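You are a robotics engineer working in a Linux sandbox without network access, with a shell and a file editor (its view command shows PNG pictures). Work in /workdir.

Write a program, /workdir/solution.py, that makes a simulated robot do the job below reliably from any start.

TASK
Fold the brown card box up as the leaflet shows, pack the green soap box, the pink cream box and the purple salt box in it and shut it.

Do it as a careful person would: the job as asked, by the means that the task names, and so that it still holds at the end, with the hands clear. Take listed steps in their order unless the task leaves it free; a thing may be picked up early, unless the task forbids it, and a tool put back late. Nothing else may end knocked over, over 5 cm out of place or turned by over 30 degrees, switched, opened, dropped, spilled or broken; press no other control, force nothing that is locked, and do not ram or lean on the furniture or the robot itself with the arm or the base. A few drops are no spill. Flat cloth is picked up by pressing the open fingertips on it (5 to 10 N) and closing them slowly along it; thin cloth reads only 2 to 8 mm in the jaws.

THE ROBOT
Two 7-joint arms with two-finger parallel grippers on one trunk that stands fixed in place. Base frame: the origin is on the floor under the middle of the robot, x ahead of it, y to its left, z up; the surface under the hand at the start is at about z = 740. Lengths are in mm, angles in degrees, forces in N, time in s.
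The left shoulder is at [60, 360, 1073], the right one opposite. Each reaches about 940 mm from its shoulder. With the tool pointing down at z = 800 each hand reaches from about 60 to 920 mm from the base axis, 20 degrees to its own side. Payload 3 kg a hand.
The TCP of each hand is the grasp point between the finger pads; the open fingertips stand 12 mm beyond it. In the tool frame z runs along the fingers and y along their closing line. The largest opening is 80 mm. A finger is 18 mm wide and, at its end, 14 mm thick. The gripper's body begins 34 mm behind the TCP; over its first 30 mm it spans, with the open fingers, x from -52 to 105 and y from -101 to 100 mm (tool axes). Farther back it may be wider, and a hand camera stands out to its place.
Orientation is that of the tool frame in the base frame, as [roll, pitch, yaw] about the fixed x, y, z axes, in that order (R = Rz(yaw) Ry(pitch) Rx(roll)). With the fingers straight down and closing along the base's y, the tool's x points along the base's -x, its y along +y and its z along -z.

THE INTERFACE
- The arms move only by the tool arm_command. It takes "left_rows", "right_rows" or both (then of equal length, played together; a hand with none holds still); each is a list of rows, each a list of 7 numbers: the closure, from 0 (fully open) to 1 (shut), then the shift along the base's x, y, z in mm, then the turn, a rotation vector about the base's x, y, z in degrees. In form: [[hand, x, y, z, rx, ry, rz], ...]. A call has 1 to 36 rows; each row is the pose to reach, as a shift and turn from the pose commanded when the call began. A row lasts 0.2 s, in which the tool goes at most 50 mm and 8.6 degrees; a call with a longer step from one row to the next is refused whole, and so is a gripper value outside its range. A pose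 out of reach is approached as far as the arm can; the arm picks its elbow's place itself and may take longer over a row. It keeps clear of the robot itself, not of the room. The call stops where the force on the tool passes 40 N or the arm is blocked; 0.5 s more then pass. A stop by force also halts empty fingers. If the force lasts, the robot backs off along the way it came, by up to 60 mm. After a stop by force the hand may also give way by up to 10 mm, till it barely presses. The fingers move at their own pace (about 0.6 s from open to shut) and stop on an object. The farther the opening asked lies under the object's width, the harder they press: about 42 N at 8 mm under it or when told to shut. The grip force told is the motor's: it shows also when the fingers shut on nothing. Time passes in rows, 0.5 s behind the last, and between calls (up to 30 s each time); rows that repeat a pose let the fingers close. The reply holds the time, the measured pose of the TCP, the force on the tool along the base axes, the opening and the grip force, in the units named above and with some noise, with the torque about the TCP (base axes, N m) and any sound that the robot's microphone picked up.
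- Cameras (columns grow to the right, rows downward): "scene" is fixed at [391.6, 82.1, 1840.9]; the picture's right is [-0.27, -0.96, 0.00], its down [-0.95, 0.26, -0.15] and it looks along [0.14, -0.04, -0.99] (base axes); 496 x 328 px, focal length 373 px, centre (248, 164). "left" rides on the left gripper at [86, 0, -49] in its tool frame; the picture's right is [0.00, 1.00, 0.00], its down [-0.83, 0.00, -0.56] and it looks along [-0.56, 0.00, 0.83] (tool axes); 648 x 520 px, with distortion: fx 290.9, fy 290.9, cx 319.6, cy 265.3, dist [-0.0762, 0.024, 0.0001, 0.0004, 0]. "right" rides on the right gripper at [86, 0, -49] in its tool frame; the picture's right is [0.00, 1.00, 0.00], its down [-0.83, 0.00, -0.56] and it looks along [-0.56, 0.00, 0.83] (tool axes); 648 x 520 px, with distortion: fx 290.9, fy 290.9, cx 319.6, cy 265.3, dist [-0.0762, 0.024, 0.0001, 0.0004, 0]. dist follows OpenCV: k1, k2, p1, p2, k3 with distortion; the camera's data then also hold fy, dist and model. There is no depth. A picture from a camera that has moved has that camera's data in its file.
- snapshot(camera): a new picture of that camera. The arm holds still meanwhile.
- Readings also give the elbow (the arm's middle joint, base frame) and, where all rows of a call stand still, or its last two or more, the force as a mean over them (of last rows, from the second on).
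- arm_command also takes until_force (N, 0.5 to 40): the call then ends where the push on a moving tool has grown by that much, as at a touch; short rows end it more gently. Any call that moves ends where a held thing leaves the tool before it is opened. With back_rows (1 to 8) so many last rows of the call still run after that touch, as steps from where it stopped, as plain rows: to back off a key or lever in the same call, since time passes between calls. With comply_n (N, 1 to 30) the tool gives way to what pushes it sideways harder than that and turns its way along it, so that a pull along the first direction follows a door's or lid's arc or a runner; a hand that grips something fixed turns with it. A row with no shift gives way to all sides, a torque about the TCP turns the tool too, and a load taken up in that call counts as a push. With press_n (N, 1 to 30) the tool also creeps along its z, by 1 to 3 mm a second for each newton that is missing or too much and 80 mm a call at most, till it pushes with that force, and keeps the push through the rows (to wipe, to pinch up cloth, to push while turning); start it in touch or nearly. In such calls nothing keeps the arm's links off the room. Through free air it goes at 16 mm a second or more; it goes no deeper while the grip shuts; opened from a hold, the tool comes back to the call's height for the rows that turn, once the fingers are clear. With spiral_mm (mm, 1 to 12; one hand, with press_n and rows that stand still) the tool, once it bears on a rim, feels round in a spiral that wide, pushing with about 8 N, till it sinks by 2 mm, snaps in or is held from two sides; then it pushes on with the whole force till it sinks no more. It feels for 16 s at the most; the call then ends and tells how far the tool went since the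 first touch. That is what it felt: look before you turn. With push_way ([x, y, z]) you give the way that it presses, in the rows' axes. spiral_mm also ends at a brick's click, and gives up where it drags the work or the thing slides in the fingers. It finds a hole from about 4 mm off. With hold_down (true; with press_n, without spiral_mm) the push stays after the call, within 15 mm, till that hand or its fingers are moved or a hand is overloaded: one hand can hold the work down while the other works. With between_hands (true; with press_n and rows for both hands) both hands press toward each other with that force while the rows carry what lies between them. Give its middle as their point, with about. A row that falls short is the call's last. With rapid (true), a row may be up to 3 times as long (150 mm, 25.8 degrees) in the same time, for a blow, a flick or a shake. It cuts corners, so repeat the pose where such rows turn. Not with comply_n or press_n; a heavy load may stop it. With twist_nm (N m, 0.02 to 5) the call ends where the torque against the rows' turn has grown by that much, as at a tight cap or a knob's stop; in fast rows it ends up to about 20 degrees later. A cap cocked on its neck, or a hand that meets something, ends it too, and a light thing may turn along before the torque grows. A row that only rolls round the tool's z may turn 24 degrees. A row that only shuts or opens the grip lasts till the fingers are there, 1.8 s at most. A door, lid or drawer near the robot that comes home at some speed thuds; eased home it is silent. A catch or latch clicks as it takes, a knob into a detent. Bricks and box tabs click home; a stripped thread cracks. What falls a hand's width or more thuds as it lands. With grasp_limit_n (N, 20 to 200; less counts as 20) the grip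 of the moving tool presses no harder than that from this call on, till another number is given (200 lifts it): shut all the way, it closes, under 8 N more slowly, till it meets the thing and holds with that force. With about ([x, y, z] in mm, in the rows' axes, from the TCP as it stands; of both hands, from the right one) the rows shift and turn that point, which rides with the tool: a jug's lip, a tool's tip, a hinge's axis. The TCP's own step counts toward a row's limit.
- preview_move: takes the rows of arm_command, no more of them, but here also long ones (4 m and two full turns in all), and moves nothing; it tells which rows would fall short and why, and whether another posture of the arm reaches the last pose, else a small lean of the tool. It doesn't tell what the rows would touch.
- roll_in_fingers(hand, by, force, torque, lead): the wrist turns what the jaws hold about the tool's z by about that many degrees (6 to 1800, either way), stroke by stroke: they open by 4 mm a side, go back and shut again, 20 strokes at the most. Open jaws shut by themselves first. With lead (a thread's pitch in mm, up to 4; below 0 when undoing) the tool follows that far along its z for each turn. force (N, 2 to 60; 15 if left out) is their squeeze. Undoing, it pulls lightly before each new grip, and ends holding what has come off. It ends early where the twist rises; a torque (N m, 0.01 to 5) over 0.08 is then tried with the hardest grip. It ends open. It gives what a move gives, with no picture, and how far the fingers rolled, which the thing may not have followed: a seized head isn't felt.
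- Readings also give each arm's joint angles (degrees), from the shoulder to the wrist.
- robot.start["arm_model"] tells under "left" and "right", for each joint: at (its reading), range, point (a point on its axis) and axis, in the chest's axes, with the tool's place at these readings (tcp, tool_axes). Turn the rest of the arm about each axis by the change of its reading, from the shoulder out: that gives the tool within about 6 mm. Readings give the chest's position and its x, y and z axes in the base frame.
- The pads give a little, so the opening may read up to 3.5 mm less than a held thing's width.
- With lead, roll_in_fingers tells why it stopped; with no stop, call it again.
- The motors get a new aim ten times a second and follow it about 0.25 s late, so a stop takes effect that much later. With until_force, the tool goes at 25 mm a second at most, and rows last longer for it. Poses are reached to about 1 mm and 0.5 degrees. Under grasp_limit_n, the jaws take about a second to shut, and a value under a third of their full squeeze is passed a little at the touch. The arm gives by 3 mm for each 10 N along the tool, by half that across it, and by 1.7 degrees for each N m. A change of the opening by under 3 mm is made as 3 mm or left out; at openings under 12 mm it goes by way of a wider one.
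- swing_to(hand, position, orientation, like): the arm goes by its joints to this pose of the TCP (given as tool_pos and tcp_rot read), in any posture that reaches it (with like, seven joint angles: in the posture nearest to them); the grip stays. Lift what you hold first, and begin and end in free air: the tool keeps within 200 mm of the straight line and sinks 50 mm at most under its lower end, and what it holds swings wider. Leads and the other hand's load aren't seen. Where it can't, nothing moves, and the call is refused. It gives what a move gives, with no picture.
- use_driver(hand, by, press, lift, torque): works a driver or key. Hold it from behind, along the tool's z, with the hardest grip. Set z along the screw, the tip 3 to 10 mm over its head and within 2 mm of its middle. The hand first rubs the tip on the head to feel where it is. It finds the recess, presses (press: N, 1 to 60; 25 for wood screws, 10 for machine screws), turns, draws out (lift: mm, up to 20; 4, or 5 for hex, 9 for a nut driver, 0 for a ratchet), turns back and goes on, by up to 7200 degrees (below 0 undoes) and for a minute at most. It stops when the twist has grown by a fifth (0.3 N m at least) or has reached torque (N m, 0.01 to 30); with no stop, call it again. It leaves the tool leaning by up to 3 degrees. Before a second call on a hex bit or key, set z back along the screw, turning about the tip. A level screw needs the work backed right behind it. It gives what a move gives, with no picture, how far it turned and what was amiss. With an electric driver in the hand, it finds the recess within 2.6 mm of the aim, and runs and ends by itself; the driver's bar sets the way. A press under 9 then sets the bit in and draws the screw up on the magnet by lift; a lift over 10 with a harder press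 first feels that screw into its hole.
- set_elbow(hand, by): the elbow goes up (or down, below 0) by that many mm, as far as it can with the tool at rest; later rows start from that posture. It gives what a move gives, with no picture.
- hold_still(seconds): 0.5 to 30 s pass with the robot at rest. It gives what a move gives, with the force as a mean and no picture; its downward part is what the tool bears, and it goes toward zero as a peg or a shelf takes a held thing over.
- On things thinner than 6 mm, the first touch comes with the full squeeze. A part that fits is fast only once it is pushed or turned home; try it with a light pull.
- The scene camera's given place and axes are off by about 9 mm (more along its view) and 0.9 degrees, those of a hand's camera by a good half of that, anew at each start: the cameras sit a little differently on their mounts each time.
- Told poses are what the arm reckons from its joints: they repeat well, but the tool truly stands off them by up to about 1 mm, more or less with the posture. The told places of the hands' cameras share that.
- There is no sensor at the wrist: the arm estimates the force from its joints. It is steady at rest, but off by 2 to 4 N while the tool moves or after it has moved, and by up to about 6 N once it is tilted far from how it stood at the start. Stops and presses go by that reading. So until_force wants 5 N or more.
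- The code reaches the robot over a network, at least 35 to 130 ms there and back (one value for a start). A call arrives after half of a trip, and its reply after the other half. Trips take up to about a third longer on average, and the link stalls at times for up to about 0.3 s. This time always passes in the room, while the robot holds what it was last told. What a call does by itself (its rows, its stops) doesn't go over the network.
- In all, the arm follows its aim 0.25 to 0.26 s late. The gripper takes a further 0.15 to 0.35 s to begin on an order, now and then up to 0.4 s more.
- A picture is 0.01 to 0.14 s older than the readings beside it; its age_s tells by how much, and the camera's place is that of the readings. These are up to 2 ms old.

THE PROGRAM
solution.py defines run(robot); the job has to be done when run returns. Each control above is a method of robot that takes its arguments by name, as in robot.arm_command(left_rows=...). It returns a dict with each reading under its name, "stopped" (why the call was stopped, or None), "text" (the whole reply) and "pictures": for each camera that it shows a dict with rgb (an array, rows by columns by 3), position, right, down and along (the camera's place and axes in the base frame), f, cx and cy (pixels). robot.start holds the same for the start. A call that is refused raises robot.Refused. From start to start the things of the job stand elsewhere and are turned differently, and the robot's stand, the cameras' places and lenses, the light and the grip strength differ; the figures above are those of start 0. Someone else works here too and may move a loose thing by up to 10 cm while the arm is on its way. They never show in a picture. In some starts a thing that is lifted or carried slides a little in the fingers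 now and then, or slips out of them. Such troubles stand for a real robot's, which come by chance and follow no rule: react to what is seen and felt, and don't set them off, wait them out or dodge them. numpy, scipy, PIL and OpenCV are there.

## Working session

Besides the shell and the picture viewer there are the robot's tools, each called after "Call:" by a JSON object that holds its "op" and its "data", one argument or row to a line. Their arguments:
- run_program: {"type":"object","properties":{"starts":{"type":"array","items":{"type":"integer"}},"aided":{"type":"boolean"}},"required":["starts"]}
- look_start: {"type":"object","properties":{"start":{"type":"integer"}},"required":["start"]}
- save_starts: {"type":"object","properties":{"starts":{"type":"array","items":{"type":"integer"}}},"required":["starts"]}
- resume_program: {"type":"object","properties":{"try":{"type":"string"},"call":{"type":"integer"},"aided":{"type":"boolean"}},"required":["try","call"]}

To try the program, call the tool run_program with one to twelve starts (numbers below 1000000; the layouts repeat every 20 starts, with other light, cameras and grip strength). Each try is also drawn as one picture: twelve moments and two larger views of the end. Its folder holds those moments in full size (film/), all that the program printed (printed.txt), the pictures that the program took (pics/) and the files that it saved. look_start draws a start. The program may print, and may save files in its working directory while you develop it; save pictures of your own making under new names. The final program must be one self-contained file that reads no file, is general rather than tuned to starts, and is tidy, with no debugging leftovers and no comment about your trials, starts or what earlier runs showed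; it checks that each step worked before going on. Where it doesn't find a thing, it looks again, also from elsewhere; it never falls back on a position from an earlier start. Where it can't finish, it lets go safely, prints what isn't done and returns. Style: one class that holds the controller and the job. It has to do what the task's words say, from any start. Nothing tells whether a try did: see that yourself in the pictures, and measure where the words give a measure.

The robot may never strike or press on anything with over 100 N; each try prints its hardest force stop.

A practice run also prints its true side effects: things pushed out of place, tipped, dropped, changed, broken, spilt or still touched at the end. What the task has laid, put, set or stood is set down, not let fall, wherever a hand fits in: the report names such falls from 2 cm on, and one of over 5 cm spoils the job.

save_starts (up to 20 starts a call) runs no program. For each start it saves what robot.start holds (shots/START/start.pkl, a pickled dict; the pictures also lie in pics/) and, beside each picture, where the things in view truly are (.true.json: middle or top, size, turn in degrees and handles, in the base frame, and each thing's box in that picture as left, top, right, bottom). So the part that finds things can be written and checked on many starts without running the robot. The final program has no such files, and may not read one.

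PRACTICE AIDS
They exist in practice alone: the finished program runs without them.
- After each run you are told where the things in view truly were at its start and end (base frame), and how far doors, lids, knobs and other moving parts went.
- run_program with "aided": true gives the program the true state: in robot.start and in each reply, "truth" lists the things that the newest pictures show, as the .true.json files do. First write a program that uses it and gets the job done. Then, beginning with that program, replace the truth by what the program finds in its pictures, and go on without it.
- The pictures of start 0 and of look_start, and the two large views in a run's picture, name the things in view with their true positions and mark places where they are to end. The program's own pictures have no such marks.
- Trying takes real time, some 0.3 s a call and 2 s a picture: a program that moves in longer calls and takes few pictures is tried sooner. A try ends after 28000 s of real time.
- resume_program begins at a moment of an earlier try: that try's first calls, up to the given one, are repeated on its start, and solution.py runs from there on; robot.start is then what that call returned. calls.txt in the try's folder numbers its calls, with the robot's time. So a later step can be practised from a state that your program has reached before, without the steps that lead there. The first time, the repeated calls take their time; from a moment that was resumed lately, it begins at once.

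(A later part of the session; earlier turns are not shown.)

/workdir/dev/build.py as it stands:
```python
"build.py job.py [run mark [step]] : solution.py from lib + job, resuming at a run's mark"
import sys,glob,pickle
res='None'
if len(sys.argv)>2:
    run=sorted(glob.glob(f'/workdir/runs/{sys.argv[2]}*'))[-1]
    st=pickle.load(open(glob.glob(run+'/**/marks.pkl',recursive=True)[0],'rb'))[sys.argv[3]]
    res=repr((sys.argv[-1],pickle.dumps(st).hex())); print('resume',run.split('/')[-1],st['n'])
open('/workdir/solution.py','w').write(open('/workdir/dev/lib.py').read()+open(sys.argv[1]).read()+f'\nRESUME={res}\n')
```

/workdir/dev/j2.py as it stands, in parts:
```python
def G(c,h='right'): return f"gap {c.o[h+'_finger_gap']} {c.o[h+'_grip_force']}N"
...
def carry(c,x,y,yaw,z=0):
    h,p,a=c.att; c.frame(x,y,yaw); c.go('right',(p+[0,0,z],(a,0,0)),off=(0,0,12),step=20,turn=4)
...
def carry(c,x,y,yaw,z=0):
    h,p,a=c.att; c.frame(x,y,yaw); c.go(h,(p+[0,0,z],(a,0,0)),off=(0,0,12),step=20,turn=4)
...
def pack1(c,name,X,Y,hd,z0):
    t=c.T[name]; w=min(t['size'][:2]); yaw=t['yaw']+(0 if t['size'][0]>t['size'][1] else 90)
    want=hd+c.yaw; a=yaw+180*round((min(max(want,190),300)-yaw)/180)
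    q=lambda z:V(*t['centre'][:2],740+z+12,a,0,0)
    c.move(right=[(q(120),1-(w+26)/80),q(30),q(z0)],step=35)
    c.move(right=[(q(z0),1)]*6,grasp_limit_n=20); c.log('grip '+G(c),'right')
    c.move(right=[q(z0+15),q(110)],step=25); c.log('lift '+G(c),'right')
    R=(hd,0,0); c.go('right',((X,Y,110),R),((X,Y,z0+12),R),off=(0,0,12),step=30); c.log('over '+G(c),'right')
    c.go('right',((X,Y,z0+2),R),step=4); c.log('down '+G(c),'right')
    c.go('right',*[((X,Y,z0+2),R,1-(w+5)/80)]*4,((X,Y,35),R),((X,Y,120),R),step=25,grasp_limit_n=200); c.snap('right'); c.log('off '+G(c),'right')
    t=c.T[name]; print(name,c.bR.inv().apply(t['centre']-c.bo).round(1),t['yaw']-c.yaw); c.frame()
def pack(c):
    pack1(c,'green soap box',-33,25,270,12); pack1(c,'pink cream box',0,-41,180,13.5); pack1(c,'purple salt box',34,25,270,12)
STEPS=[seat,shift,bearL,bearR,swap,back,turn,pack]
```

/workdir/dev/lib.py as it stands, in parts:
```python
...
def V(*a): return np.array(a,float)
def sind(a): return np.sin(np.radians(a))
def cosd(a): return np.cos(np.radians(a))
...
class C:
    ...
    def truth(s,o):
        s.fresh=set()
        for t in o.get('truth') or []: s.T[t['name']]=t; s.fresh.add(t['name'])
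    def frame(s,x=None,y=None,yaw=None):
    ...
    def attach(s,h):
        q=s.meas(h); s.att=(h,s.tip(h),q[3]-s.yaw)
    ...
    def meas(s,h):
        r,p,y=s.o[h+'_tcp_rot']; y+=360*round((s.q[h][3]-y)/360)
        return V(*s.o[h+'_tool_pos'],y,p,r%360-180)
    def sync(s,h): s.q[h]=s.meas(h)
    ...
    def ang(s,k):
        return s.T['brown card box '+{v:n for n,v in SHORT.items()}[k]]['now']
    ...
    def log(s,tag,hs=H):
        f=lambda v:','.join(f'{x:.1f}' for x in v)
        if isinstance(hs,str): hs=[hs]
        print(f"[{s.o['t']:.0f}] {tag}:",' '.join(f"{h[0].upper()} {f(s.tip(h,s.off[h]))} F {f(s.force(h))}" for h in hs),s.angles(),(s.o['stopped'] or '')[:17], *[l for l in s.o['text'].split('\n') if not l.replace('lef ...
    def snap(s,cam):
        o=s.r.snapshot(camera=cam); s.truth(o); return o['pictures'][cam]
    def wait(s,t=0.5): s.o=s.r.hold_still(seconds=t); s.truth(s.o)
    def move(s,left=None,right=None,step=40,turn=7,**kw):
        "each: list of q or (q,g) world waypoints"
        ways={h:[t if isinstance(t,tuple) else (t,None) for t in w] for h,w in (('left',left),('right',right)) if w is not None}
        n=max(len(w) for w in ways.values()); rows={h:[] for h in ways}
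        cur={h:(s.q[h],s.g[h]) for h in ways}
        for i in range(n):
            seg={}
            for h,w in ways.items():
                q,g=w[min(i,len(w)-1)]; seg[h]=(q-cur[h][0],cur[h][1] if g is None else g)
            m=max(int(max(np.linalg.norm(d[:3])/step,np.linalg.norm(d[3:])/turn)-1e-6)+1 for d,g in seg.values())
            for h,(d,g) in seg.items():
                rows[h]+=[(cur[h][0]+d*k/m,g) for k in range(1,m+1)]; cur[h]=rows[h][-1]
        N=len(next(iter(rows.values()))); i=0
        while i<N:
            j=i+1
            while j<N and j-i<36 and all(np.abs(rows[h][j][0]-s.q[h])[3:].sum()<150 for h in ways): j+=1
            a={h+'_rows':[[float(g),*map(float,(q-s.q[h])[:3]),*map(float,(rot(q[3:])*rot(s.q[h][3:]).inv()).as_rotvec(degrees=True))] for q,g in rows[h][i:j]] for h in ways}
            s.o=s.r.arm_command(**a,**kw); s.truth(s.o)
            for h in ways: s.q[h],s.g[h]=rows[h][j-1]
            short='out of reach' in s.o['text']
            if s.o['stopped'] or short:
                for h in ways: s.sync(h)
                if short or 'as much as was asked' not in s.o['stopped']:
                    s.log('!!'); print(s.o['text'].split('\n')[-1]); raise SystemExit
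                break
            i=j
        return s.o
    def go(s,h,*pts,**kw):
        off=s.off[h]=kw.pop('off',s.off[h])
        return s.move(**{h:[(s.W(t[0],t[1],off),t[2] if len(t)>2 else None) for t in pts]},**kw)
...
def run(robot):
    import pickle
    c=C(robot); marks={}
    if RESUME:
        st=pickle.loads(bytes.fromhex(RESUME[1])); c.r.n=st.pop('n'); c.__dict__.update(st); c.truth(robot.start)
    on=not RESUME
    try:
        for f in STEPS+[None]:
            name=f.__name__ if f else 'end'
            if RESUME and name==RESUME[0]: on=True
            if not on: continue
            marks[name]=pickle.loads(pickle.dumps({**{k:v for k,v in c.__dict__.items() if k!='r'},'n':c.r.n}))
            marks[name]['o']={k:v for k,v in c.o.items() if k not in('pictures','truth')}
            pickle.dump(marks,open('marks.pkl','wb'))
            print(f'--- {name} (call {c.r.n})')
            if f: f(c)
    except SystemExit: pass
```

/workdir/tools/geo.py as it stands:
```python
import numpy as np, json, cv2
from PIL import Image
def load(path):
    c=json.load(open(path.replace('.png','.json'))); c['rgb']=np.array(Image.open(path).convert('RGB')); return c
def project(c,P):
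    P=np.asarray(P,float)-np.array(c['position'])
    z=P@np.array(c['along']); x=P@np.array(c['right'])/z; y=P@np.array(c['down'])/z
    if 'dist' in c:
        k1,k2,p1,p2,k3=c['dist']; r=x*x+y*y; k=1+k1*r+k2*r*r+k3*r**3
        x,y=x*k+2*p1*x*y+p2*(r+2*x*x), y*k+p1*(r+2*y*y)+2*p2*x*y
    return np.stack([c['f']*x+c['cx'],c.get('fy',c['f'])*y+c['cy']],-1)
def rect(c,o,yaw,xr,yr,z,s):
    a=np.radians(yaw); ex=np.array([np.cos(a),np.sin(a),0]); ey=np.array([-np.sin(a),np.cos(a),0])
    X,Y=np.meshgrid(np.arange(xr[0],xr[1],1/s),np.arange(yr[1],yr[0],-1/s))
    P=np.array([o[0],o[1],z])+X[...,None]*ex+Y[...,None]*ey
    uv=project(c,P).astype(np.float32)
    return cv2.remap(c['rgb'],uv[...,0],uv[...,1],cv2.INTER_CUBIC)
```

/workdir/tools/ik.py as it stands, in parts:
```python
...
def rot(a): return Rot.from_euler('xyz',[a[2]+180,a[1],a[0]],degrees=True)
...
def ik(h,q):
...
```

Call:
{"op": "resume_program", "data": {
  "try": "036_start8",
  "call": 82,
  "aided": true
}}

```text
start 8: the program ran to its end; ended at 234 s after 38 calls; force stops 0; side effects: none; picture: runs/038_start8/film.png
truly, at the start (base frame, mm): brown card box middle [519.0, 142.0, 741.0], turned 1.0 degrees; green soap box middle [564.0, -214.0, 751.0], turned -152.0 degrees; brown card box inside top [519.0, 144.0, 743.0], turned 1.0 degrees; pink cream box middle [545.0, -302.0, 751.0], turned -11.0 degrees; purple salt box middle [765.0, -258.0, 751.0], turned -108.0 degrees; brown card box back wall middle [517.0, 263.0, 741.0], turned to -0.0 degrees (shut 90.0, open 0.0); brown card box right side middle [635.0, 144.0, 741.0], turned to -0.0 degrees (shut 90.0, open 0.0); brown card box right back ear middle [632.0, 262.0, 741.0], turned to 0.0 degrees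 (shut 90.0, open 0.0); brown card box left side middle [403.0, 140.0, 741.0], turned to -0.0 degrees (shut 90.0, open 0.0); brown card box front wall middle [521.0, 22.0, 741.0], turned to -0.0 degrees (shut 90.0, open 0.0); brown card box left back ear middle [401.0, 258.0, 741.0], turned to 0.0 degrees (shut 90.0, open 0.0); brown card box right front ear middle [636.0, 27.0, 741.0], turned to -0.0 degrees (shut 90.0, open 0.0); brown card box inner wall middle [522.0, -43.0, 741.0], turned to -0.0 degrees (shut 90.0, open 0.0); brown card box wall top middle [521.0, -11.0, 741.0], turned to -0.0 degrees (shut 90.0, open 0.0); brown card box left front ear middle [405.0, 23.0, 741.0], turned to -0.0 degrees (shut 90.0, open 0.0); brown card box lid middle [515.0, 379.0, 741.0], turned to 0.0 degrees (shut 90.0, open 0.0)
truly, at the end (base frame, mm): brown card box middle [490.0, 105.0, 741.0], turned -35.0 degrees; green soap box middle [478.0, 145.0, 754.0], turned -125.0 degrees; brown card box inside top [491.0, 107.0, 743.0], turned -35.0 degrees; pink cream box middle [467.0, 72.0, 754.0], turned -34.0 degrees; purple salt box middle [533.0, 107.0, 754.0], turned -125.0 degrees; brown card box right side middle [561.0, 56.0, 771.0], turned to 89.9 degrees (shut 90.0, open 0.0); brown card box right back ear middle [587.0, 146.0, 771.0], turned to 89.3 degrees (shut 90.0, open 0.0); brown card box wall top middle [440.0, 32.0, 800.0], turned to 89.2 degrees (shut 90.0, open 0.0); brown card box left back ear middle [492.0, 209.0, 771.0], turned to 93.7 degrees (shut 90.0, open 0.0); brown card box back wall middle [557.0, 201.0, 756.0], turned to 29.7 degrees (shut 90.0, open 0.0); brown card box inner wall middle [442.0, 35.0, 771.0], turned to 90.0 degrees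 (shut 90.0, open 0.0); brown card box front wall middle [438.0, 30.0, 771.0], turned to 89.5 degrees (shut 90.0, open 0.0); brown card box left side middle [419.0, 155.0, 771.0], turned to 89.2 degrees (shut 90.0, open 0.0); brown card box left front ear middle [393.0, 65.0, 771.0], turned to 89.6 degrees (shut 90.0, open 0.0); brown card box lid middle [614.0, 285.0, 811.0], turned to -1.6 degrees (shut 90.0, open 0.0); brown card box right lid wing middle [702.0, 228.0, 813.0], turned to 0.1 degrees (shut 90.0, open 0.0)
truly, parts that move: brown card box back wall turns from 90 (shut) to 0 (open) degrees: -0 at the start, -0.1 to 86.7 on the way, 29.7 at the end; brown card box right side turns from 90 (shut) to 0 (open) degrees: -0 at the start, -0 to 89.9 on the way, 89.9 at the end; brown card box right back ear turns from 90 (shut) to 0 (open) degrees: 0 at the start, 0 to 90.8 on the way, 89.3 at the end; brown card box left side turns from 90 (shut) to 0 (open) degrees: -0 at the start, -0 to 89.2 on the way, 89.2 at the end; brown card box front wall turns from 90 (shut) to 0 (open) degrees: -0 at the start, -0 to 90.4 on the way, 89.5 at the end; brown card box left back ear turns from 90 (shut) to 0 (open) degrees: 0 at the start, 0 to 95.2 on the way, 93.7 at the end; brown card box right front ear turns from 90 (shut) to 0 (open) degrees: -0 at the start, -0 to -0 on the way, -0 at the end; brown card box inner wall turns from 90 (shut) to 0 (open) degrees: -0 at the start, -0 to 91.8 on the way, 90 at the end
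--- swap (call 82)
track [501.9 116.1] -19.93 frame 501.8 116.0 -19.77
[162] grip gap 9.2 24.3N: L 0.6,-89.8,15.2 F -2.0,0.9,12.6  WT=89 box=502,114,741 y-20 t0 
frame 501.8 114.4 -19.84
--- back (call 86)
[165] tipped gap 9.6 23.8N: L -2.2,-56.7,97.2 F 0.9,-0.5,3.6  BW=22 LID=4 box=499,117,786 y-1 t26 
[-10.5, 24.8, 43.8, 136.4, 39.6, 13.9, -9.9]
[167] tipped gap 9.6 24.2N: L -1.9,14.0,158.8 F 1.4,-1.7,7.4  LBE=94 RBE=90 BW=56 LID=-0 box=499,152,817 y-1 t56 
[-54.7, 29.6, 70.2, 141.4, 65.7, 34.1, -49.0]
[169] tipped gap 9.6 23.7N: L -1.4,105.9,181.8 F 3.0,2.6,33.3  BW=87 box=499,197,833 y-1 t86 
[-70.1, 45.0, 61.2, 138.0, 57.1, 61.8, -58.9]
[169] held: L -1.4,105.9,181.8 F 3.0,2.6,33.3  
[178] back: L -0.3,-90.4,15.3 F -0.3,2.1,14.0  BW=30 LID=-2 box=500,98,742 y0 t0 
--- turn (call 94)
[180] turned: L 3.3,-90.0,15.0 F 4.6,-0.5,14.9 R 190.8,-342.2,197.6 F -0.4,0.6,0.2  box=491,107,741 y-35 t0 
frame 491.0 106.8 -34.67
[185] free: L -201.1,-41.3,192.1 F 1.6,-0.5,0.9 R 186.6,-341.4,197.5 F 1.0,1.2,-0.5  FW=90 IW=90 
--- pack (call 99)
[190] grip gap 47.7 18.9N: R 243.0,-222.1,11.6 F 0.5,0.7,-0.8  
[192] lift gap 47.7 19.3N: R 242.1,-222.4,109.4 F -0.2,1.5,-1.5  
[196] over gap 47.7 18.7N: R -33.2,26.2,24.3 F -1.0,1.3,0.1  
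[198] down gap 47.7 18.8N: R -32.5,25.7,14.7 F -0.2,0.3,0.4  
[200] off gap 52.5 0.0N: R -32.4,25.1,119.1 F -0.2,1.0,-0.5  
green soap box [-31.6  24.6  14. ] -90.33346130511535
frame 491.0 107.0 -34.74
[207] grip gap 29.2 18.8N: R 277.6,-304.3,13.2 F 0.2,1.0,0.3  
[209] lift gap 29.2 18.8N: R 277.5,-304.8,110.2 F -1.0,1.0,-1.2  
[213] over gap 29.2 18.6N: R 0.4,-41.1,25.5 F -1.2,0.5,0.3  
[214] down gap 29.2 19.2N: R 0.5,-40.7,17.5 F -0.2,-0.4,6.9  
[217] off gap 35.5 0.1N: R 0.6,-40.3,119.6 F -1.2,1.2,-0.6  box=490,105,741 y-35 t0 
pink cream box [  0.2 -42.4  14. ] 0.7417928811992169
frame 490.0 105.2 -34.67
[225] grip gap 44.4 18.6N: R 433.5,-142.0,11.5 F -0.7,0.5,0.5  
[226] lift gap 44.4 18.8N: R 432.6,-142.1,110.0 F 0.2,0.9,-1.1  
[230] over gap 44.4 18.9N: R 33.7,25.3,24.0 F -0.4,0.4,-0.4  
[232] down gap 44.4 18.5N: R 34.2,25.7,14.6 F -0.7,0.8,0.4  
[234] off gap 49.6 0.1N: R 35.1,25.2,119.6 F -0.6,1.6,-0.6  
purple salt box [34.3 25.9 14. ] -90.33346130511535
frame 490.0 105.2 -34.67
--- end (call 120)
```

View /workdir/runs/038_start8/film.png

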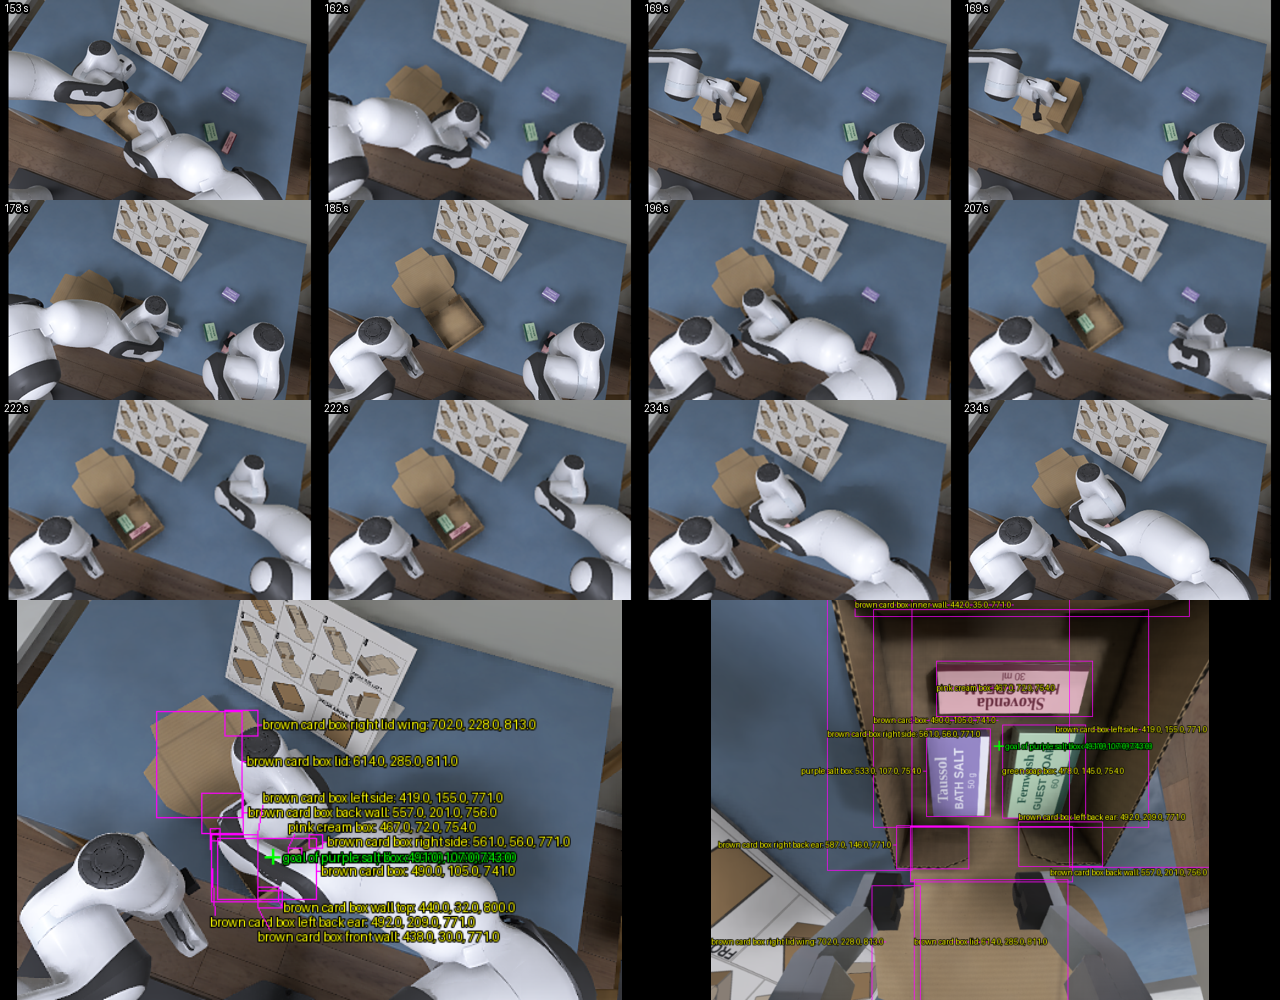

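```bash
cd /workdir; cat tools/layouts.py; ls shots/8 shots/8/pics; python3 - <<'E'
import json
t=json.load(open('/workdir/shots/8/pics/000_scene.true.json'))
t=t if isinstance(t,list) else t.get('things',t)
for x in t: 
    if 'brown card box ' not in x['name']: print(x)
E
cat tools/rectall.py
```

```text
import json, numpy as np, cv2
from PIL import Image
OUT=np.array([(-145,-147),(-88,-147),(-85,-156),(-83,-216),(83,-216),(85,-156),(88,-147),(145,-147),(145,147),(82,150),(133,212),(133,300),(82,320),(67,371),(-67,371),(-82,320),(-133,300),(-133,212),(-82,150),(-145,147)],float)
def things(s):
    T={}
    for c in ['scene','left','right']:
        for t in json.load(open(f'/workdir/shots/{s}/pics/000_{c}.true.json'))['things']: T[t['name']]=t
    return T
def pose(P,c,yaw):
    a=np.radians(yaw); return P@np.array([[np.cos(a),np.sin(a)],[-np.sin(a),np.cos(a)]])+c[:2]
def rectp(t): return pose(np.array([(-1,-1),(1,-1),(1,1),(-1,1)])*np.array(t['size'][:2])/2,np.array(t['centre']),t['yaw'])
if __name__=='__main__':
    ims=[]
    for s in range(20):
        T=things(s); k=0.32
        im=np.full((270,390,3),255,np.uint8)
        px=lambda P:np.stack([(700-P[:,1])*k,(1080-P[:,0])*k],1).round().astype(np.int32)
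        for x in range(300,1100,100): cv2.polylines(im,[px(np.array([(x,700),(x,-520)]))],0,(225,225,225))
        for y in range(-500,700,100): cv2.polylines(im,[px(np.array([(200,y),(1100,y)]))],0,(225,225,225) if y else (150,150,150))
        b=T['brown card box']; cv2.fillPoly(im,[px(pose(OUT,np.array(b['centre']),b['yaw']))],(190,150,100))
        cv2.polylines(im,[px(pose(OUT,np.array((520,60)),0))],1,(0,0,255))
        for n,col in (('green soap box',(0,180,0)),('pink cream box',(255,120,160)),('purple salt box',(130,0,200)),('leaflet',(90,90,90))):
            if n in T: cv2.fillPoly(im,[px(rectp(T[n]))],col)
        cv2.putText(im,str(s),(5,20),0,0.6,(0,0,0),2); ims.append(im)
        print(s,b['centre'][:2],b['yaw'],[ (n,T[n]['centre'][:2]) for n in T if 'brown' not in n])
    Image.fromarray(np.vstack([np.hstack(ims[i:i+4]) for i in range(0,20,4)])).save('/workdir/view/a.png')
shots/8:
pics
start.pkl

shots/8/pics:
000_left.json
000_left.png
000_left.true.json
000_right.json
000_right.png
000_right.true.json
000_scene.json
000_scene.png
000_scene.true.json
{'name': 'brown card box', 'centre': [519.0, 142.0, 741.0], 'size': [173.0, 183.0, 3.0], 'yaw': 1.0, 'tilt': 0, 'foot_top_z': [740.0, 743.0], 'box': [156, 156, 241, 231]}
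{'name': 'green soap box', 'centre': [564.0, -214.0, 751.0], 'size': [75.0, 48.0, 22.0], 'yaw': -152.0, 'tilt': 0, 'foot_top_z': [740.0, 762.0]}
{'name': 'pink cream box', 'centre': [545.0, -302.0, 751.0], 'size': [95.0, 30.0, 22.0], 'yaw': -11.0, 'tilt': 0, 'foot_top_z': [740.0, 762.0]}
{'name': 'purple salt box', 'centre': [765.0, -258.0, 751.0], 'size': [70.0, 45.0, 22.0], 'yaw': -108.0, 'tilt': 0, 'foot_top_z': [740.0, 762.0], 'box': [348, 142, 370, 164]}
import sys; sys.path.insert(0,'/workdir/tools')
from geo import *
ims=[]
for s in range(20):
    c=load(f'/workdir/shots/{s}/pics/000_scene.png'); k=0.32
    Y,X=np.meshgrid(700-np.arange(390)/k,1080-np.arange(290)/k)
    uv=project(c,np.stack([X,Y,np.full(X.shape,740.)],-1)).astype(np.float32)
    im=cv2.remap(c['rgb'],uv[...,0],uv[...,1],cv2.INTER_LINEAR)
    for x in range(300,1100,100):
        v=int((1080-x)*k); im[v,::4]=(255,255,0); cv2.putText(im,str(x),(360,v),0,0.35,(255,255,0),1)
    im[::4,int(700*k)]=(255,255,0)
    cv2.putText(im,str(s),(5,20),0,0.6,(255,0,0),2); ims.append(im)
Image.fromarray(np.vstack([np.hstack(ims[i:i+4]) for i in range(0,20,4)])).save('/workdir/view/a.png')
```

```bash
cd /workdir; python3 tools/layouts.py; cp view/a.png view/b.png; python3 tools/rectall.py
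```

```text
0 [687.0, 136.0] 35.0 [('green soap box', [445.0, -235.0]), ('pink cream box', [558.0, -128.0]), ('purple salt box', [445.0, -75.0])]
1 [621.0, 94.0] 5.0 [('green soap box', [593.0, -253.0]), ('pink cream box', [478.0, -146.0]), ('purple salt box', [718.0, -181.0])]
2 [515.0, 122.0] 6.0 [('green soap box', [447.0, -246.0]), ('pink cream box', [549.0, -190.0]), ('purple salt box', [701.0, -127.0])]
3 [651.0, 56.0] 19.0 [('green soap box', [451.0, -79.0]), ('pink cream box', [504.0, -362.0]), ('purple salt box', [690.0, -346.0]), ('leaflet', [942.0, 76.0])]
4 [514.0, 197.0] -2.0 [('green soap box', [382.0, -138.0]), ('pink cream box', [592.0, -130.0]), ('purple salt box', [754.0, -129.0]), ('leaflet', [844.0, 370.0])]
5 [593.0, -9.0] -20.0 [('green soap box', [531.0, -321.0]), ('pink cream box', [676.0, -299.0]), ('purple salt box', [436.0, -312.0])]
6 [516.0, 198.0] 16.0 [('green soap box', [432.0, -163.0]), ('pink cream box', [581.0, -196.0]), ('purple salt box', [582.0, -52.0])]
7 [609.0, 165.0] -9.0 [('green soap box', [518.0, -100.0]), ('pink cream box', [660.0, -251.0]), ('purple salt box', [695.0, -88.0])]
8 [519.0, 142.0] 1.0 [('green soap box', [564.0, -214.0]), ('pink cream box', [545.0, -302.0]), ('purple salt box', [765.0, -258.0])]
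9 [466.0, 206.0] -44.0 [('green soap box', [428.0, -193.0]), ('pink cream box', [571.0, -166.0]), ('purple salt box', [581.0, -32.0])]
10 [575.0, 57.0] -34.0 [('green soap box', [417.0, -193.0]), ('pink cream box', [735.0, -133.0]), ('purple salt box', [644.0, -254.0])]
11 [508.0, 233.0] 6.0 [('green soap box', [409.0, -63.0]), ('pink cream box', [529.0, -86.0]), ('purple salt box', [649.0, -87.0])]
12 [501.0, 162.0] -10.0 [('green soap box', [637.0, -131.0]), ('pink cream box', [499.0, -242.0]), ('purple salt box', [432.0, -142.0])]
13 [590.0, 206.0] -12.0 [('green soap box', [599.0, -218.0]), ('pink cream box', [712.0, -271.0]), ('purple salt box', [811.0, -100.0])]
14 [500.0, 87.0] -3.0 [('green soap box', [698.0, -212.0]), ('pink cream box', [575.0, -285.0]), ('purple salt box', [501.0, -199.0]), ('leaflet', [814.0, 191.0])]
15 [584.0, 67.0] 1.0 [('green soap box', [480.0, -239.0]), ('pink cream box', [620.0, -201.0]), ('purple salt box', [636.0, -338.0]), ('leaflet', [875.0, 302.0])]
16 [443.0, 124.0] 14.0 [('pink cream box', [629.0, -128.0]), ('purple salt box', [580.0, -277.0]), ('leaflet', [799.0, 112.0])]
17 [439.0, 46.0] 21.0 [('green soap box', [494.0, -261.0]), ('pink cream box', [412.0, -391.0]), ('purple salt box', [605.0, -242.0])]
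18 [457.0, 196.0] -26.0 [('green soap box', [531.0, -220.0]), ('pink cream box', [386.0, -238.0]), ('purple salt box', [345.0, -100.0]), ('leaflet', [824.0, 151.0])]
19 [452.0, 136.0] -2.0 [('green soap box', [511.0, -344.0]), ('pink cream box', [416.0, -308.0]), ('purple salt box', [530.0, -171.0]), ('leaflet', [791.0, 249.0])]
```

View /workdir/view/a.png

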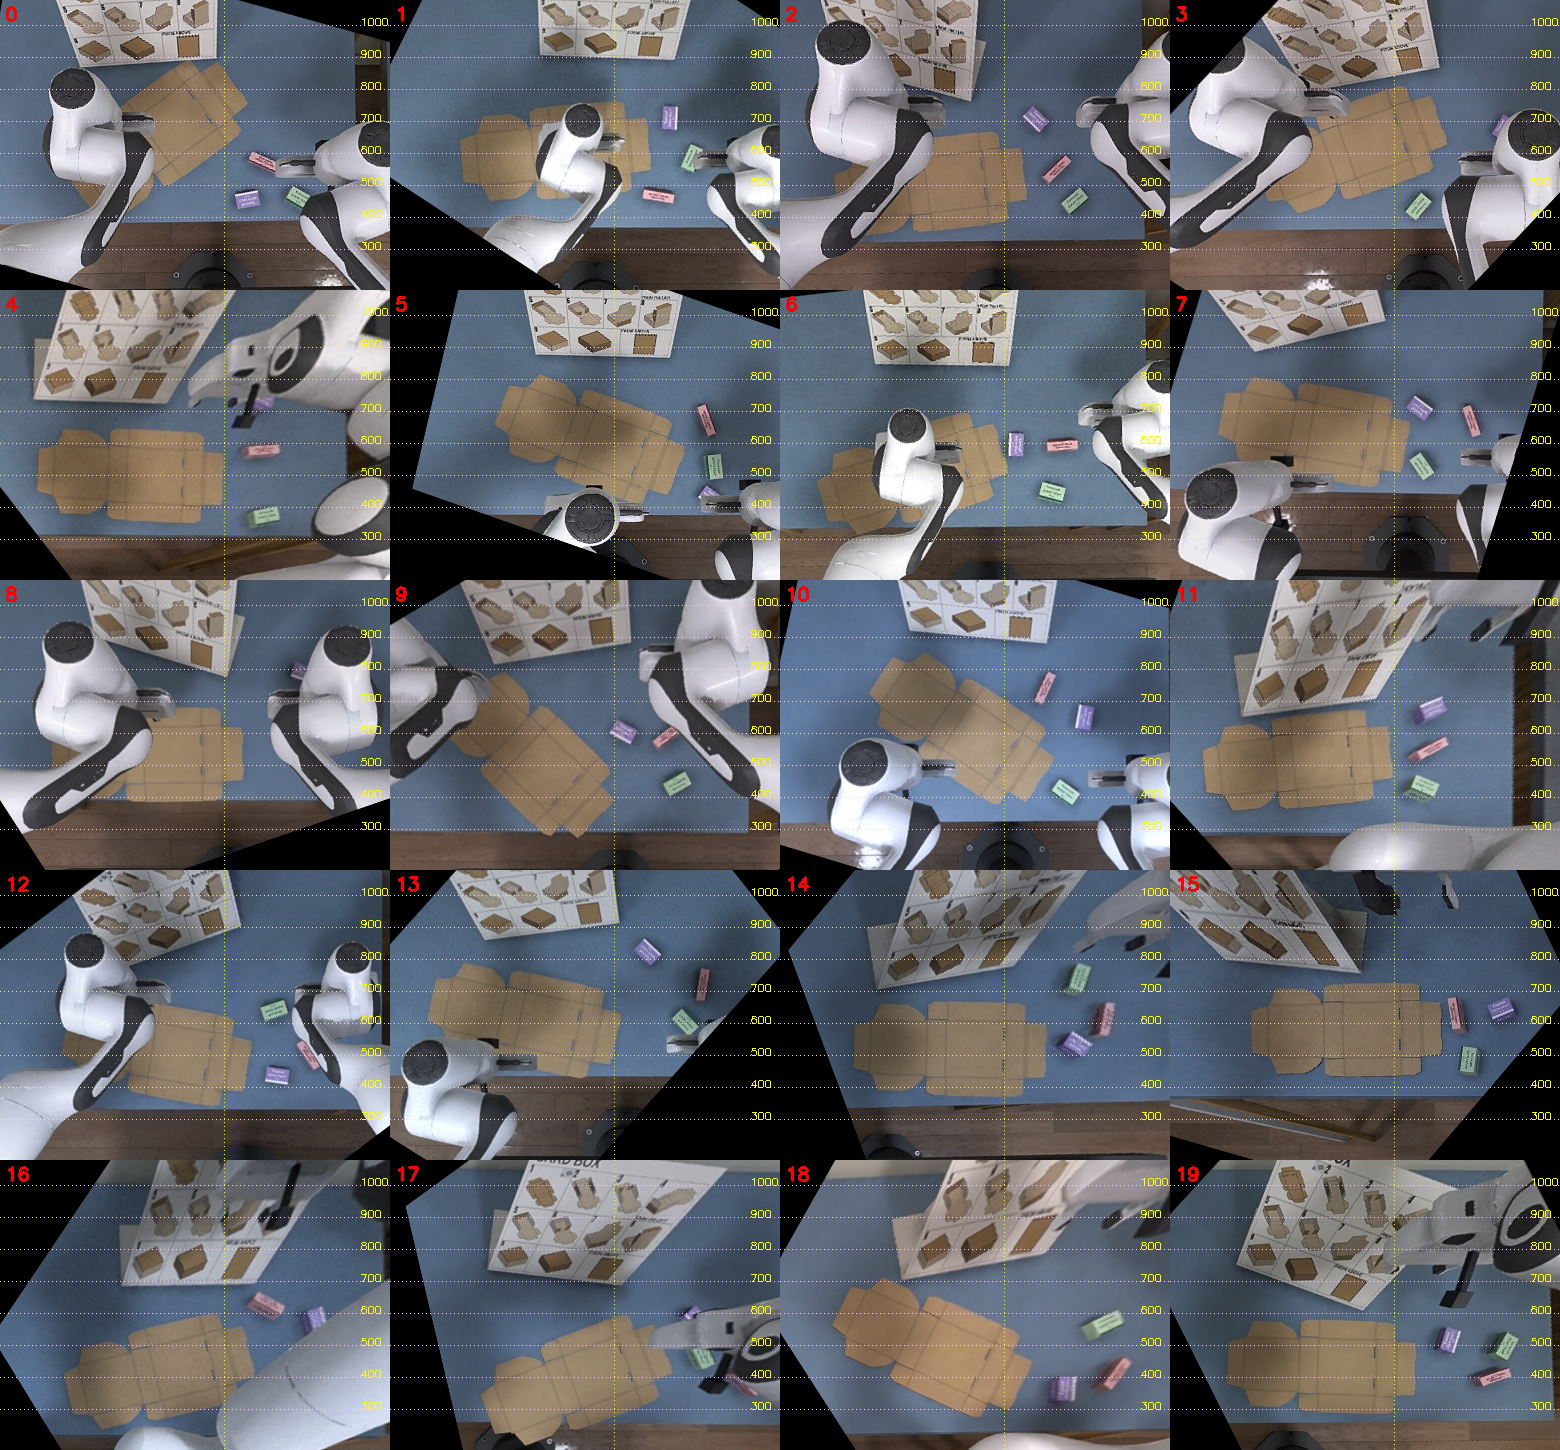

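```bash
cd /workdir; cat > /tmp/t.py <<'E'
import sys; sys.path.insert(0,'/workdir/tools')
from ik import *
def W(b,p,a,off):
    a=np.array(a,float)+[b[2],0,0]; R=Rot.from_euler('z',b[2],degrees=True)
    return np.r_[np.array([b[0],b[1],740])+R.apply(p)-rot(a).apply(off),a]
for b in ((450,-20,-45),(450,-20,-55),(450,-40,-70),(450,0,-90),(400,-50,-55),(380,-100,-55),(500,-50,-55),(500,-50,-35)):
    out=[]
    for h,s,hd in (('left',-1,180),('right',1,360)):
      for p,t in (((s*150,235,65),15),((s*92,220,90),25),((s*92,110,150),35),((s*92,-10,100),40)):
        k=ik(h,W(b,p,(hd,t,0),(0,0,3))); out.append(f"{k['j4']:.0f}/{k['j6']:.0f}")
    print(b,out)
E
python3 /tmp/t.py
```

```text
(450, -20, -45) ['120/-21', '126/-18', '158/-25', '162/-44', '51/68', '64/68', '96/67', '119/61']
(450, -20, -55) ['138/13', '132/14', '145/-25', '161/-43', '65/60', '73/61', '103/61', '126/55']
(450, -40, -70) ['123/22', '120/22', '137/21', '152/-38', '85/48', '90/50', '116/52', '137/47']
(450, 0, -90) ['104/35', '105/37', '128/37', '132/-40', '104/35', '105/37', '128/37', '132/-40']
(400, -50, -55) ['144/9', '122/-21', '156/-25', '164/-46', '87/50', '92/53', '117/57', '137/53']
(380, -100, -55) ['118/-22', '123/-18', '156/-24', '159/-42', '98/46', '103/51', '124/57', '143/53']
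(500, -50, -55) ['128/15', '123/15', '128/-23', '151/-37', '40/71', '57/69', '94/66', '118/60']
(500, -50, -35) ['119/-19', '128/-12', '155/-22', '151/-37', '27/81', '27/87', '77/79', '102/72']
```

```bash
cd /workdir; cat >> dev/j2.py <<'E'
def place(c):
    R=(360,0,0)
    c.go('right',((0,-88,110),R,0.6),((0,-88,30),R),((0,-88,23),R),((0,-88,19),R),*[((0,-88,19),R,1)]*5,off=(0,0,12),step=30); c.log('grip '+G(c),'right'); c.snap('right'); c.frame(); c.attach('right')
    c.move(left=[V(400,330,950,90,0,0)])
    carry(c,450,40,-60,0); carry(c,460,0,-90,0)
    h,p,a=c.att; c.go(h,*[(p,(a,0,0),0.6)]*3,(p+[0,0,110],(a,0,0))); c.snap(h); c.snap('scene'); c.frame(); c.log('placed')
def lidpt(bw,ld,u,w):
    f=bw+ld
    return V(91.5+58.2*cosd(bw)+u*cosd(f)-w*sind(f),1.5+58.2*sind(bw)+u*sind(f)+w*cosd(f))
def both(c,pts,**kw):
    c.off={'left':(0,14,3),'right':(0,-14,3)}
    return c.move(**{h:[(c.W((s*X,*P),(hd,t,0),c.off[h]),1) for X,P,t in pts] for h,s,hd in (('left',-1,172),('right',1,368))},**kw)
def wings(c):
    bw,ld=c.ang('BW'),c.ang('LID')
    E=lambda X,n,t=15:(X+5.6,lidpt(bw,ld,115,n)-[0,14],t)
    both(c,[(170,V(120,160),10),E(160,-14),E(143,-14)]); c.log('beside')
    both(c,[E(133,0),E(128,12),E(121,28)],step=8); c.snap('scene'); c.log('bent')
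    both(c,[E(107,43),E(92,50.5,18),E(83.4,51,22)],step=10); c.snap('scene'); c.snap('right'); c.log('folded')
    for i,(b,l,t) in enumerate(((45,12,30),(58,30,33),(72,45,33),(85,55,28),(90,65,25))):
        both(c,[(89,lidpt(b,l,108,39),t)],step=15); c.log(f'carry {b} {l}'); print(c.o['left_joint angles'])
        c.snap('scene'); c.log('seen')
    c.wait(2)
    both(c,[(100,lidpt(90,65,108,39),25),(150,lidpt(90,65,108,39)+[0,20],20)],step=10); c.snap('scene'); c.snap('left'); c.snap('right'); c.log('free')
STEPS+=[place,wings]
E
python3 dev/build.py dev/j2.py 038 end place
```

```text
resume 038_start8 120
```

Call:
{"op": "resume_program", "data": {
  "try": "038_start8",
  "call": 120,
  "aided": true
}}

```text
start 8: the program ran to its end; ended at 253 s after 9 calls; force stops 0; side effects: none; picture: runs/039_start8/film.png
truly, at the start (base frame, mm): brown card box middle [519.0, 142.0, 741.0], turned 1.0 degrees; green soap box middle [564.0, -214.0, 751.0], turned -152.0 degrees; brown card box inside top [519.0, 144.0, 743.0], turned 1.0 degrees; pink cream box middle [545.0, -302.0, 751.0], turned -11.0 degrees; purple salt box middle [765.0, -258.0, 751.0], turned -108.0 degrees; brown card box back wall middle [517.0, 263.0, 741.0], turned to -0.0 degrees (shut 90.0, open 0.0); brown card box right side middle [635.0, 144.0, 741.0], turned to -0.0 degrees (shut 90.0, open 0.0); brown card box right back ear middle [632.0, 262.0, 741.0], turned to 0.0 degrees (shut 90.0, open 0.0); brown card box left side middle [403.0, 140.0, 741.0], turned to -0.0 degrees (shut 90.0, open 0.0); brown card box front wall middle [521.0, 22.0, 741.0], turned to -0.0 degrees (shut 90.0, open 0.0); brown card box left back ear middle [401.0, 258.0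, 741.0], turned to 0.0 degrees (shut 90.0, open 0.0); brown card box right front ear middle [636.0, 27.0, 741.0], turned to -0.0 degrees (shut 90.0, open 0.0); brown card box inner wall middle [522.0, -43.0, 741.0], turned to -0.0 degrees (shut 90.0, open 0.0); brown card box wall top middle [521.0, -11.0, 741.0], turned to -0.0 degrees (shut 90.0, open 0.0); brown card box left front ear middle [405.0, 23.0, 741.0], turned to -0.0 degrees (shut 90.0, open 0.0); brown card box lid middle [515.0, 379.0, 741.0], turned to 0.0 degrees (shut 90.0, open 0.0)
truly, at the end (base frame, mm): brown card box middle [490.0, 106.0, 741.0], turned -35.0 degrees; green soap box middle [478.0, 145.0, 754.0], turned -125.0 degrees; brown card box inside top [491.0, 107.0, 743.0], turned -35.0 degrees; pink cream box middle [467.0, 73.0, 754.0], turned -35.0 degrees; purple salt box middle [679.0, -121.0, 751.0], turned -114.0 degrees; brown card box left lid wing middle [530.0, 348.0, 813.0], turned to 0.1 degrees (shut 90.0, open 0.0); brown card box left back ear middle [492.0, 209.0, 771.0], turned to 93.7 degrees (shut 90.0, open 0.0); brown card box left side middle [419.0, 155.0, 771.0], turned to 89.2 degrees (shut 90.0, open 0.0); brown card box back wall middle [557.0, 202.0, 756.0], turned to 29.7 degrees (shut 90.0, open 0.0); brown card box lid middle [615.0, 285.0, 811.0], turned to -1.5 degrees (shut 90.0, open 0.0); brown card box left front ear middle [393.0, 66.0, 771.0], turned to 89.6 degrees (shut 90.0, open 0.0); brown card box right back ear middle [588.0, 146.0, 771.0], turned to 89.3 degrees (shut 90.0, open 0.0); brown card box lid flap middle [670.0, 366.0, 863.0], turned to 0.0 degrees (shut 90.0, open 0.0); brown card box wall top middle [440.0, 33.0, 800.0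], turned to 89.2 degrees (shut 90.0, open 0.0); brown card box inner wall middle [442.0, 36.0, 771.0], turned to 90.0 degrees (shut 90.0, open 0.0); brown card box front wall middle [438.0, 30.0, 771.0], turned to 89.5 degrees (shut 90.0, open 0.0)
truly, parts that move: brown card box back wall turns from 90 (shut) to 0 (open) degrees: -0 at the start, -0.1 to 86.7 on the way, 29.7 at the end; brown card box right side turns from 90 (shut) to 0 (open) degrees: -0 at the start, -0 to 89.9 on the way, 89.9 at the end; brown card box right back ear turns from 90 (shut) to 0 (open) degrees: 0 at the start, 0 to 90.8 on the way, 89.3 at the end; brown card box left side turns from 90 (shut) to 0 (open) degrees: -0 at the start, -0 to 89.2 on the way, 89.2 at the end; brown card box front wall turns from 90 (shut) to 0 (open) degrees: -0 at the start, -0 to 90.4 on the way, 89.5 at the end; brown card box left back ear turns from 90 (shut) to 0 (open) degrees: 0 at the start, 0 to 95.2 on the way, 93.7 at the end; brown card box right front ear turns from 90 (shut) to 0 (open) degrees: -0 at the start, -0 to 89.6 on the way, 89.6 at the end; brown card box inner wall turns from 90 (shut) to 0 (open) degrees: -0 at the start, -0 to 91.8 on the way, 90 at the end
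--- place (call 120)
[239] grip gap 0.0 17.2N: R 210.6,-175.6,104.8 F -0.0,0.6,-0.4  box=490,106,741 y-35 t0 
frame 490.2 105.6 -34.7
frame 489.9 105.8 -34.82
[249] placed: L -203.1,131.4,190.4 F 0.2,0.4,2.3 R 222.2,-464.9,300.3 F 0.9,0.8,0.1  
--- wings (call 128)
[253] !!: L -170.7,118.7,152.5 F 0.5,0.9,2.1 R 370.0,4.2,249.3 F 0.1,1.2,-0.4   right hand out of reach, approached as far as the arm can: row 13 (row 13: the arm is stretched; short by 30.0 mm and 3.0 degrees)
chest axes: [[1.0, 0.0, 0.0], [0.0, 1.0, -0.0001], [0.0, 0.0001, 1.0]]
```

```bash
cd /workdir; tail -20 runs/039*/calls.txt | cut -c1-220; echo; tail -9 runs/038*/calls.txt | cut -c1-220
```

```text
110 212.7 s arm_command
111 213.9 s arm_command
112 217.5 s arm_command
113 217.6 s snapshot
114 222.2 s arm_command
115 225.0 s arm_command
116 226.8 s arm_command
117 229.0 s arm_command
118 230.1 s arm_command
119 233.1 s arm_command
120 233.2 s snapshot
121 239.3 s arm_command
122 239.4 s snapshot
123 241.6 s arm_command
124 244.9 s arm_command
125 247.1 s arm_command
126 249.3 s arm_command
127 249.3 s snapshot
128 249.4 s snapshot
129 253.4 s arm_command

112 217.1 s arm_command
113 217.2 s snapshot
114 221.7 s arm_command
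115 224.6 s arm_command
116 226.2 s arm_command
117 230.4 s arm_command
118 231.5 s arm_command
119 234.3 s arm_command
120 234.4 s snapshot
```

View /workdir/runs/039_start8/film.png

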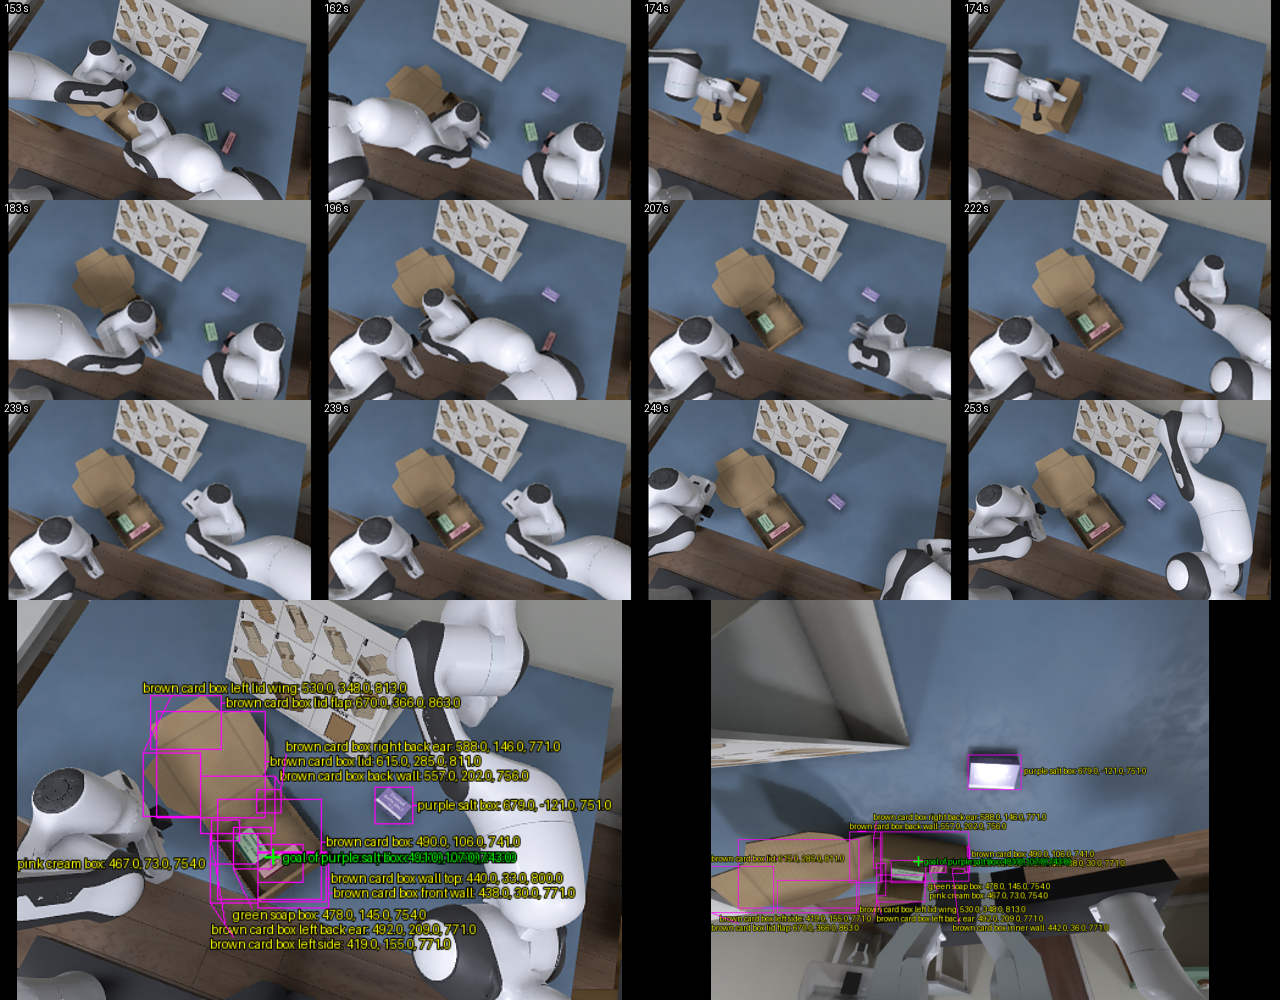

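```bash
cd /workdir; python3 - <<'E'
s=open('dev/lib.py').read()
s=s.replace("c.truth(robot.start)\n    on=","c.truth(robot.start); c.wait()\n        for h in H:\n            if np.linalg.norm(c.meas(h)[:3]-c.q[h][:3])>15: c.sync(h); print('resynced',h)\n    on=")
s=s.replace("if short or 'as much as was asked' not in s.o['stopped']:","if short or not kw.get('until_force') and 'grasp_limit_n' not in kw or 'limit' in s.o['stopped']:")
open('dev/lib.py','w').write(s)
s=open('dev/j2.py').read()
s=s.replace("R=(hd,0,0); c.go('right',((X,Y,110),R),((X,Y,z0+12),R),off=(0,0,12),step=30); c.log('over '+G(c),'right')",
"R=(hd,0,0); c.go('right',((X,Y,110),R),((X,Y,z0+12),R),off=(0,0,12),step=30,grasp_limit_n=20); c.log('over '+G(c),'right')\n    if c.o['stopped']: print(c.o['text']); return")
a=s.index("def pack(c):"); b=s.index("STEPS=[seat")
s=s[:a]+'''def pack(c):
    for n,*a in (('green soap box',-33,25,270,12),('pink cream box',0,-41,180,13.5),('purple salt box',34,25,270,12)):
        for i in range(3):
            c.snap('scene'); c.snap('right')
            if np.linalg.norm(c.T[n]['centre'][:2]-c.bo[:2])<80: break
            pack1(c,n,*a)
'''+s[b:]
open('dev/j2.py','w').write(s)
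E
python3 dev/build.py dev/j2.py 038 end pack
```

```text
resume 038_start8 120
```

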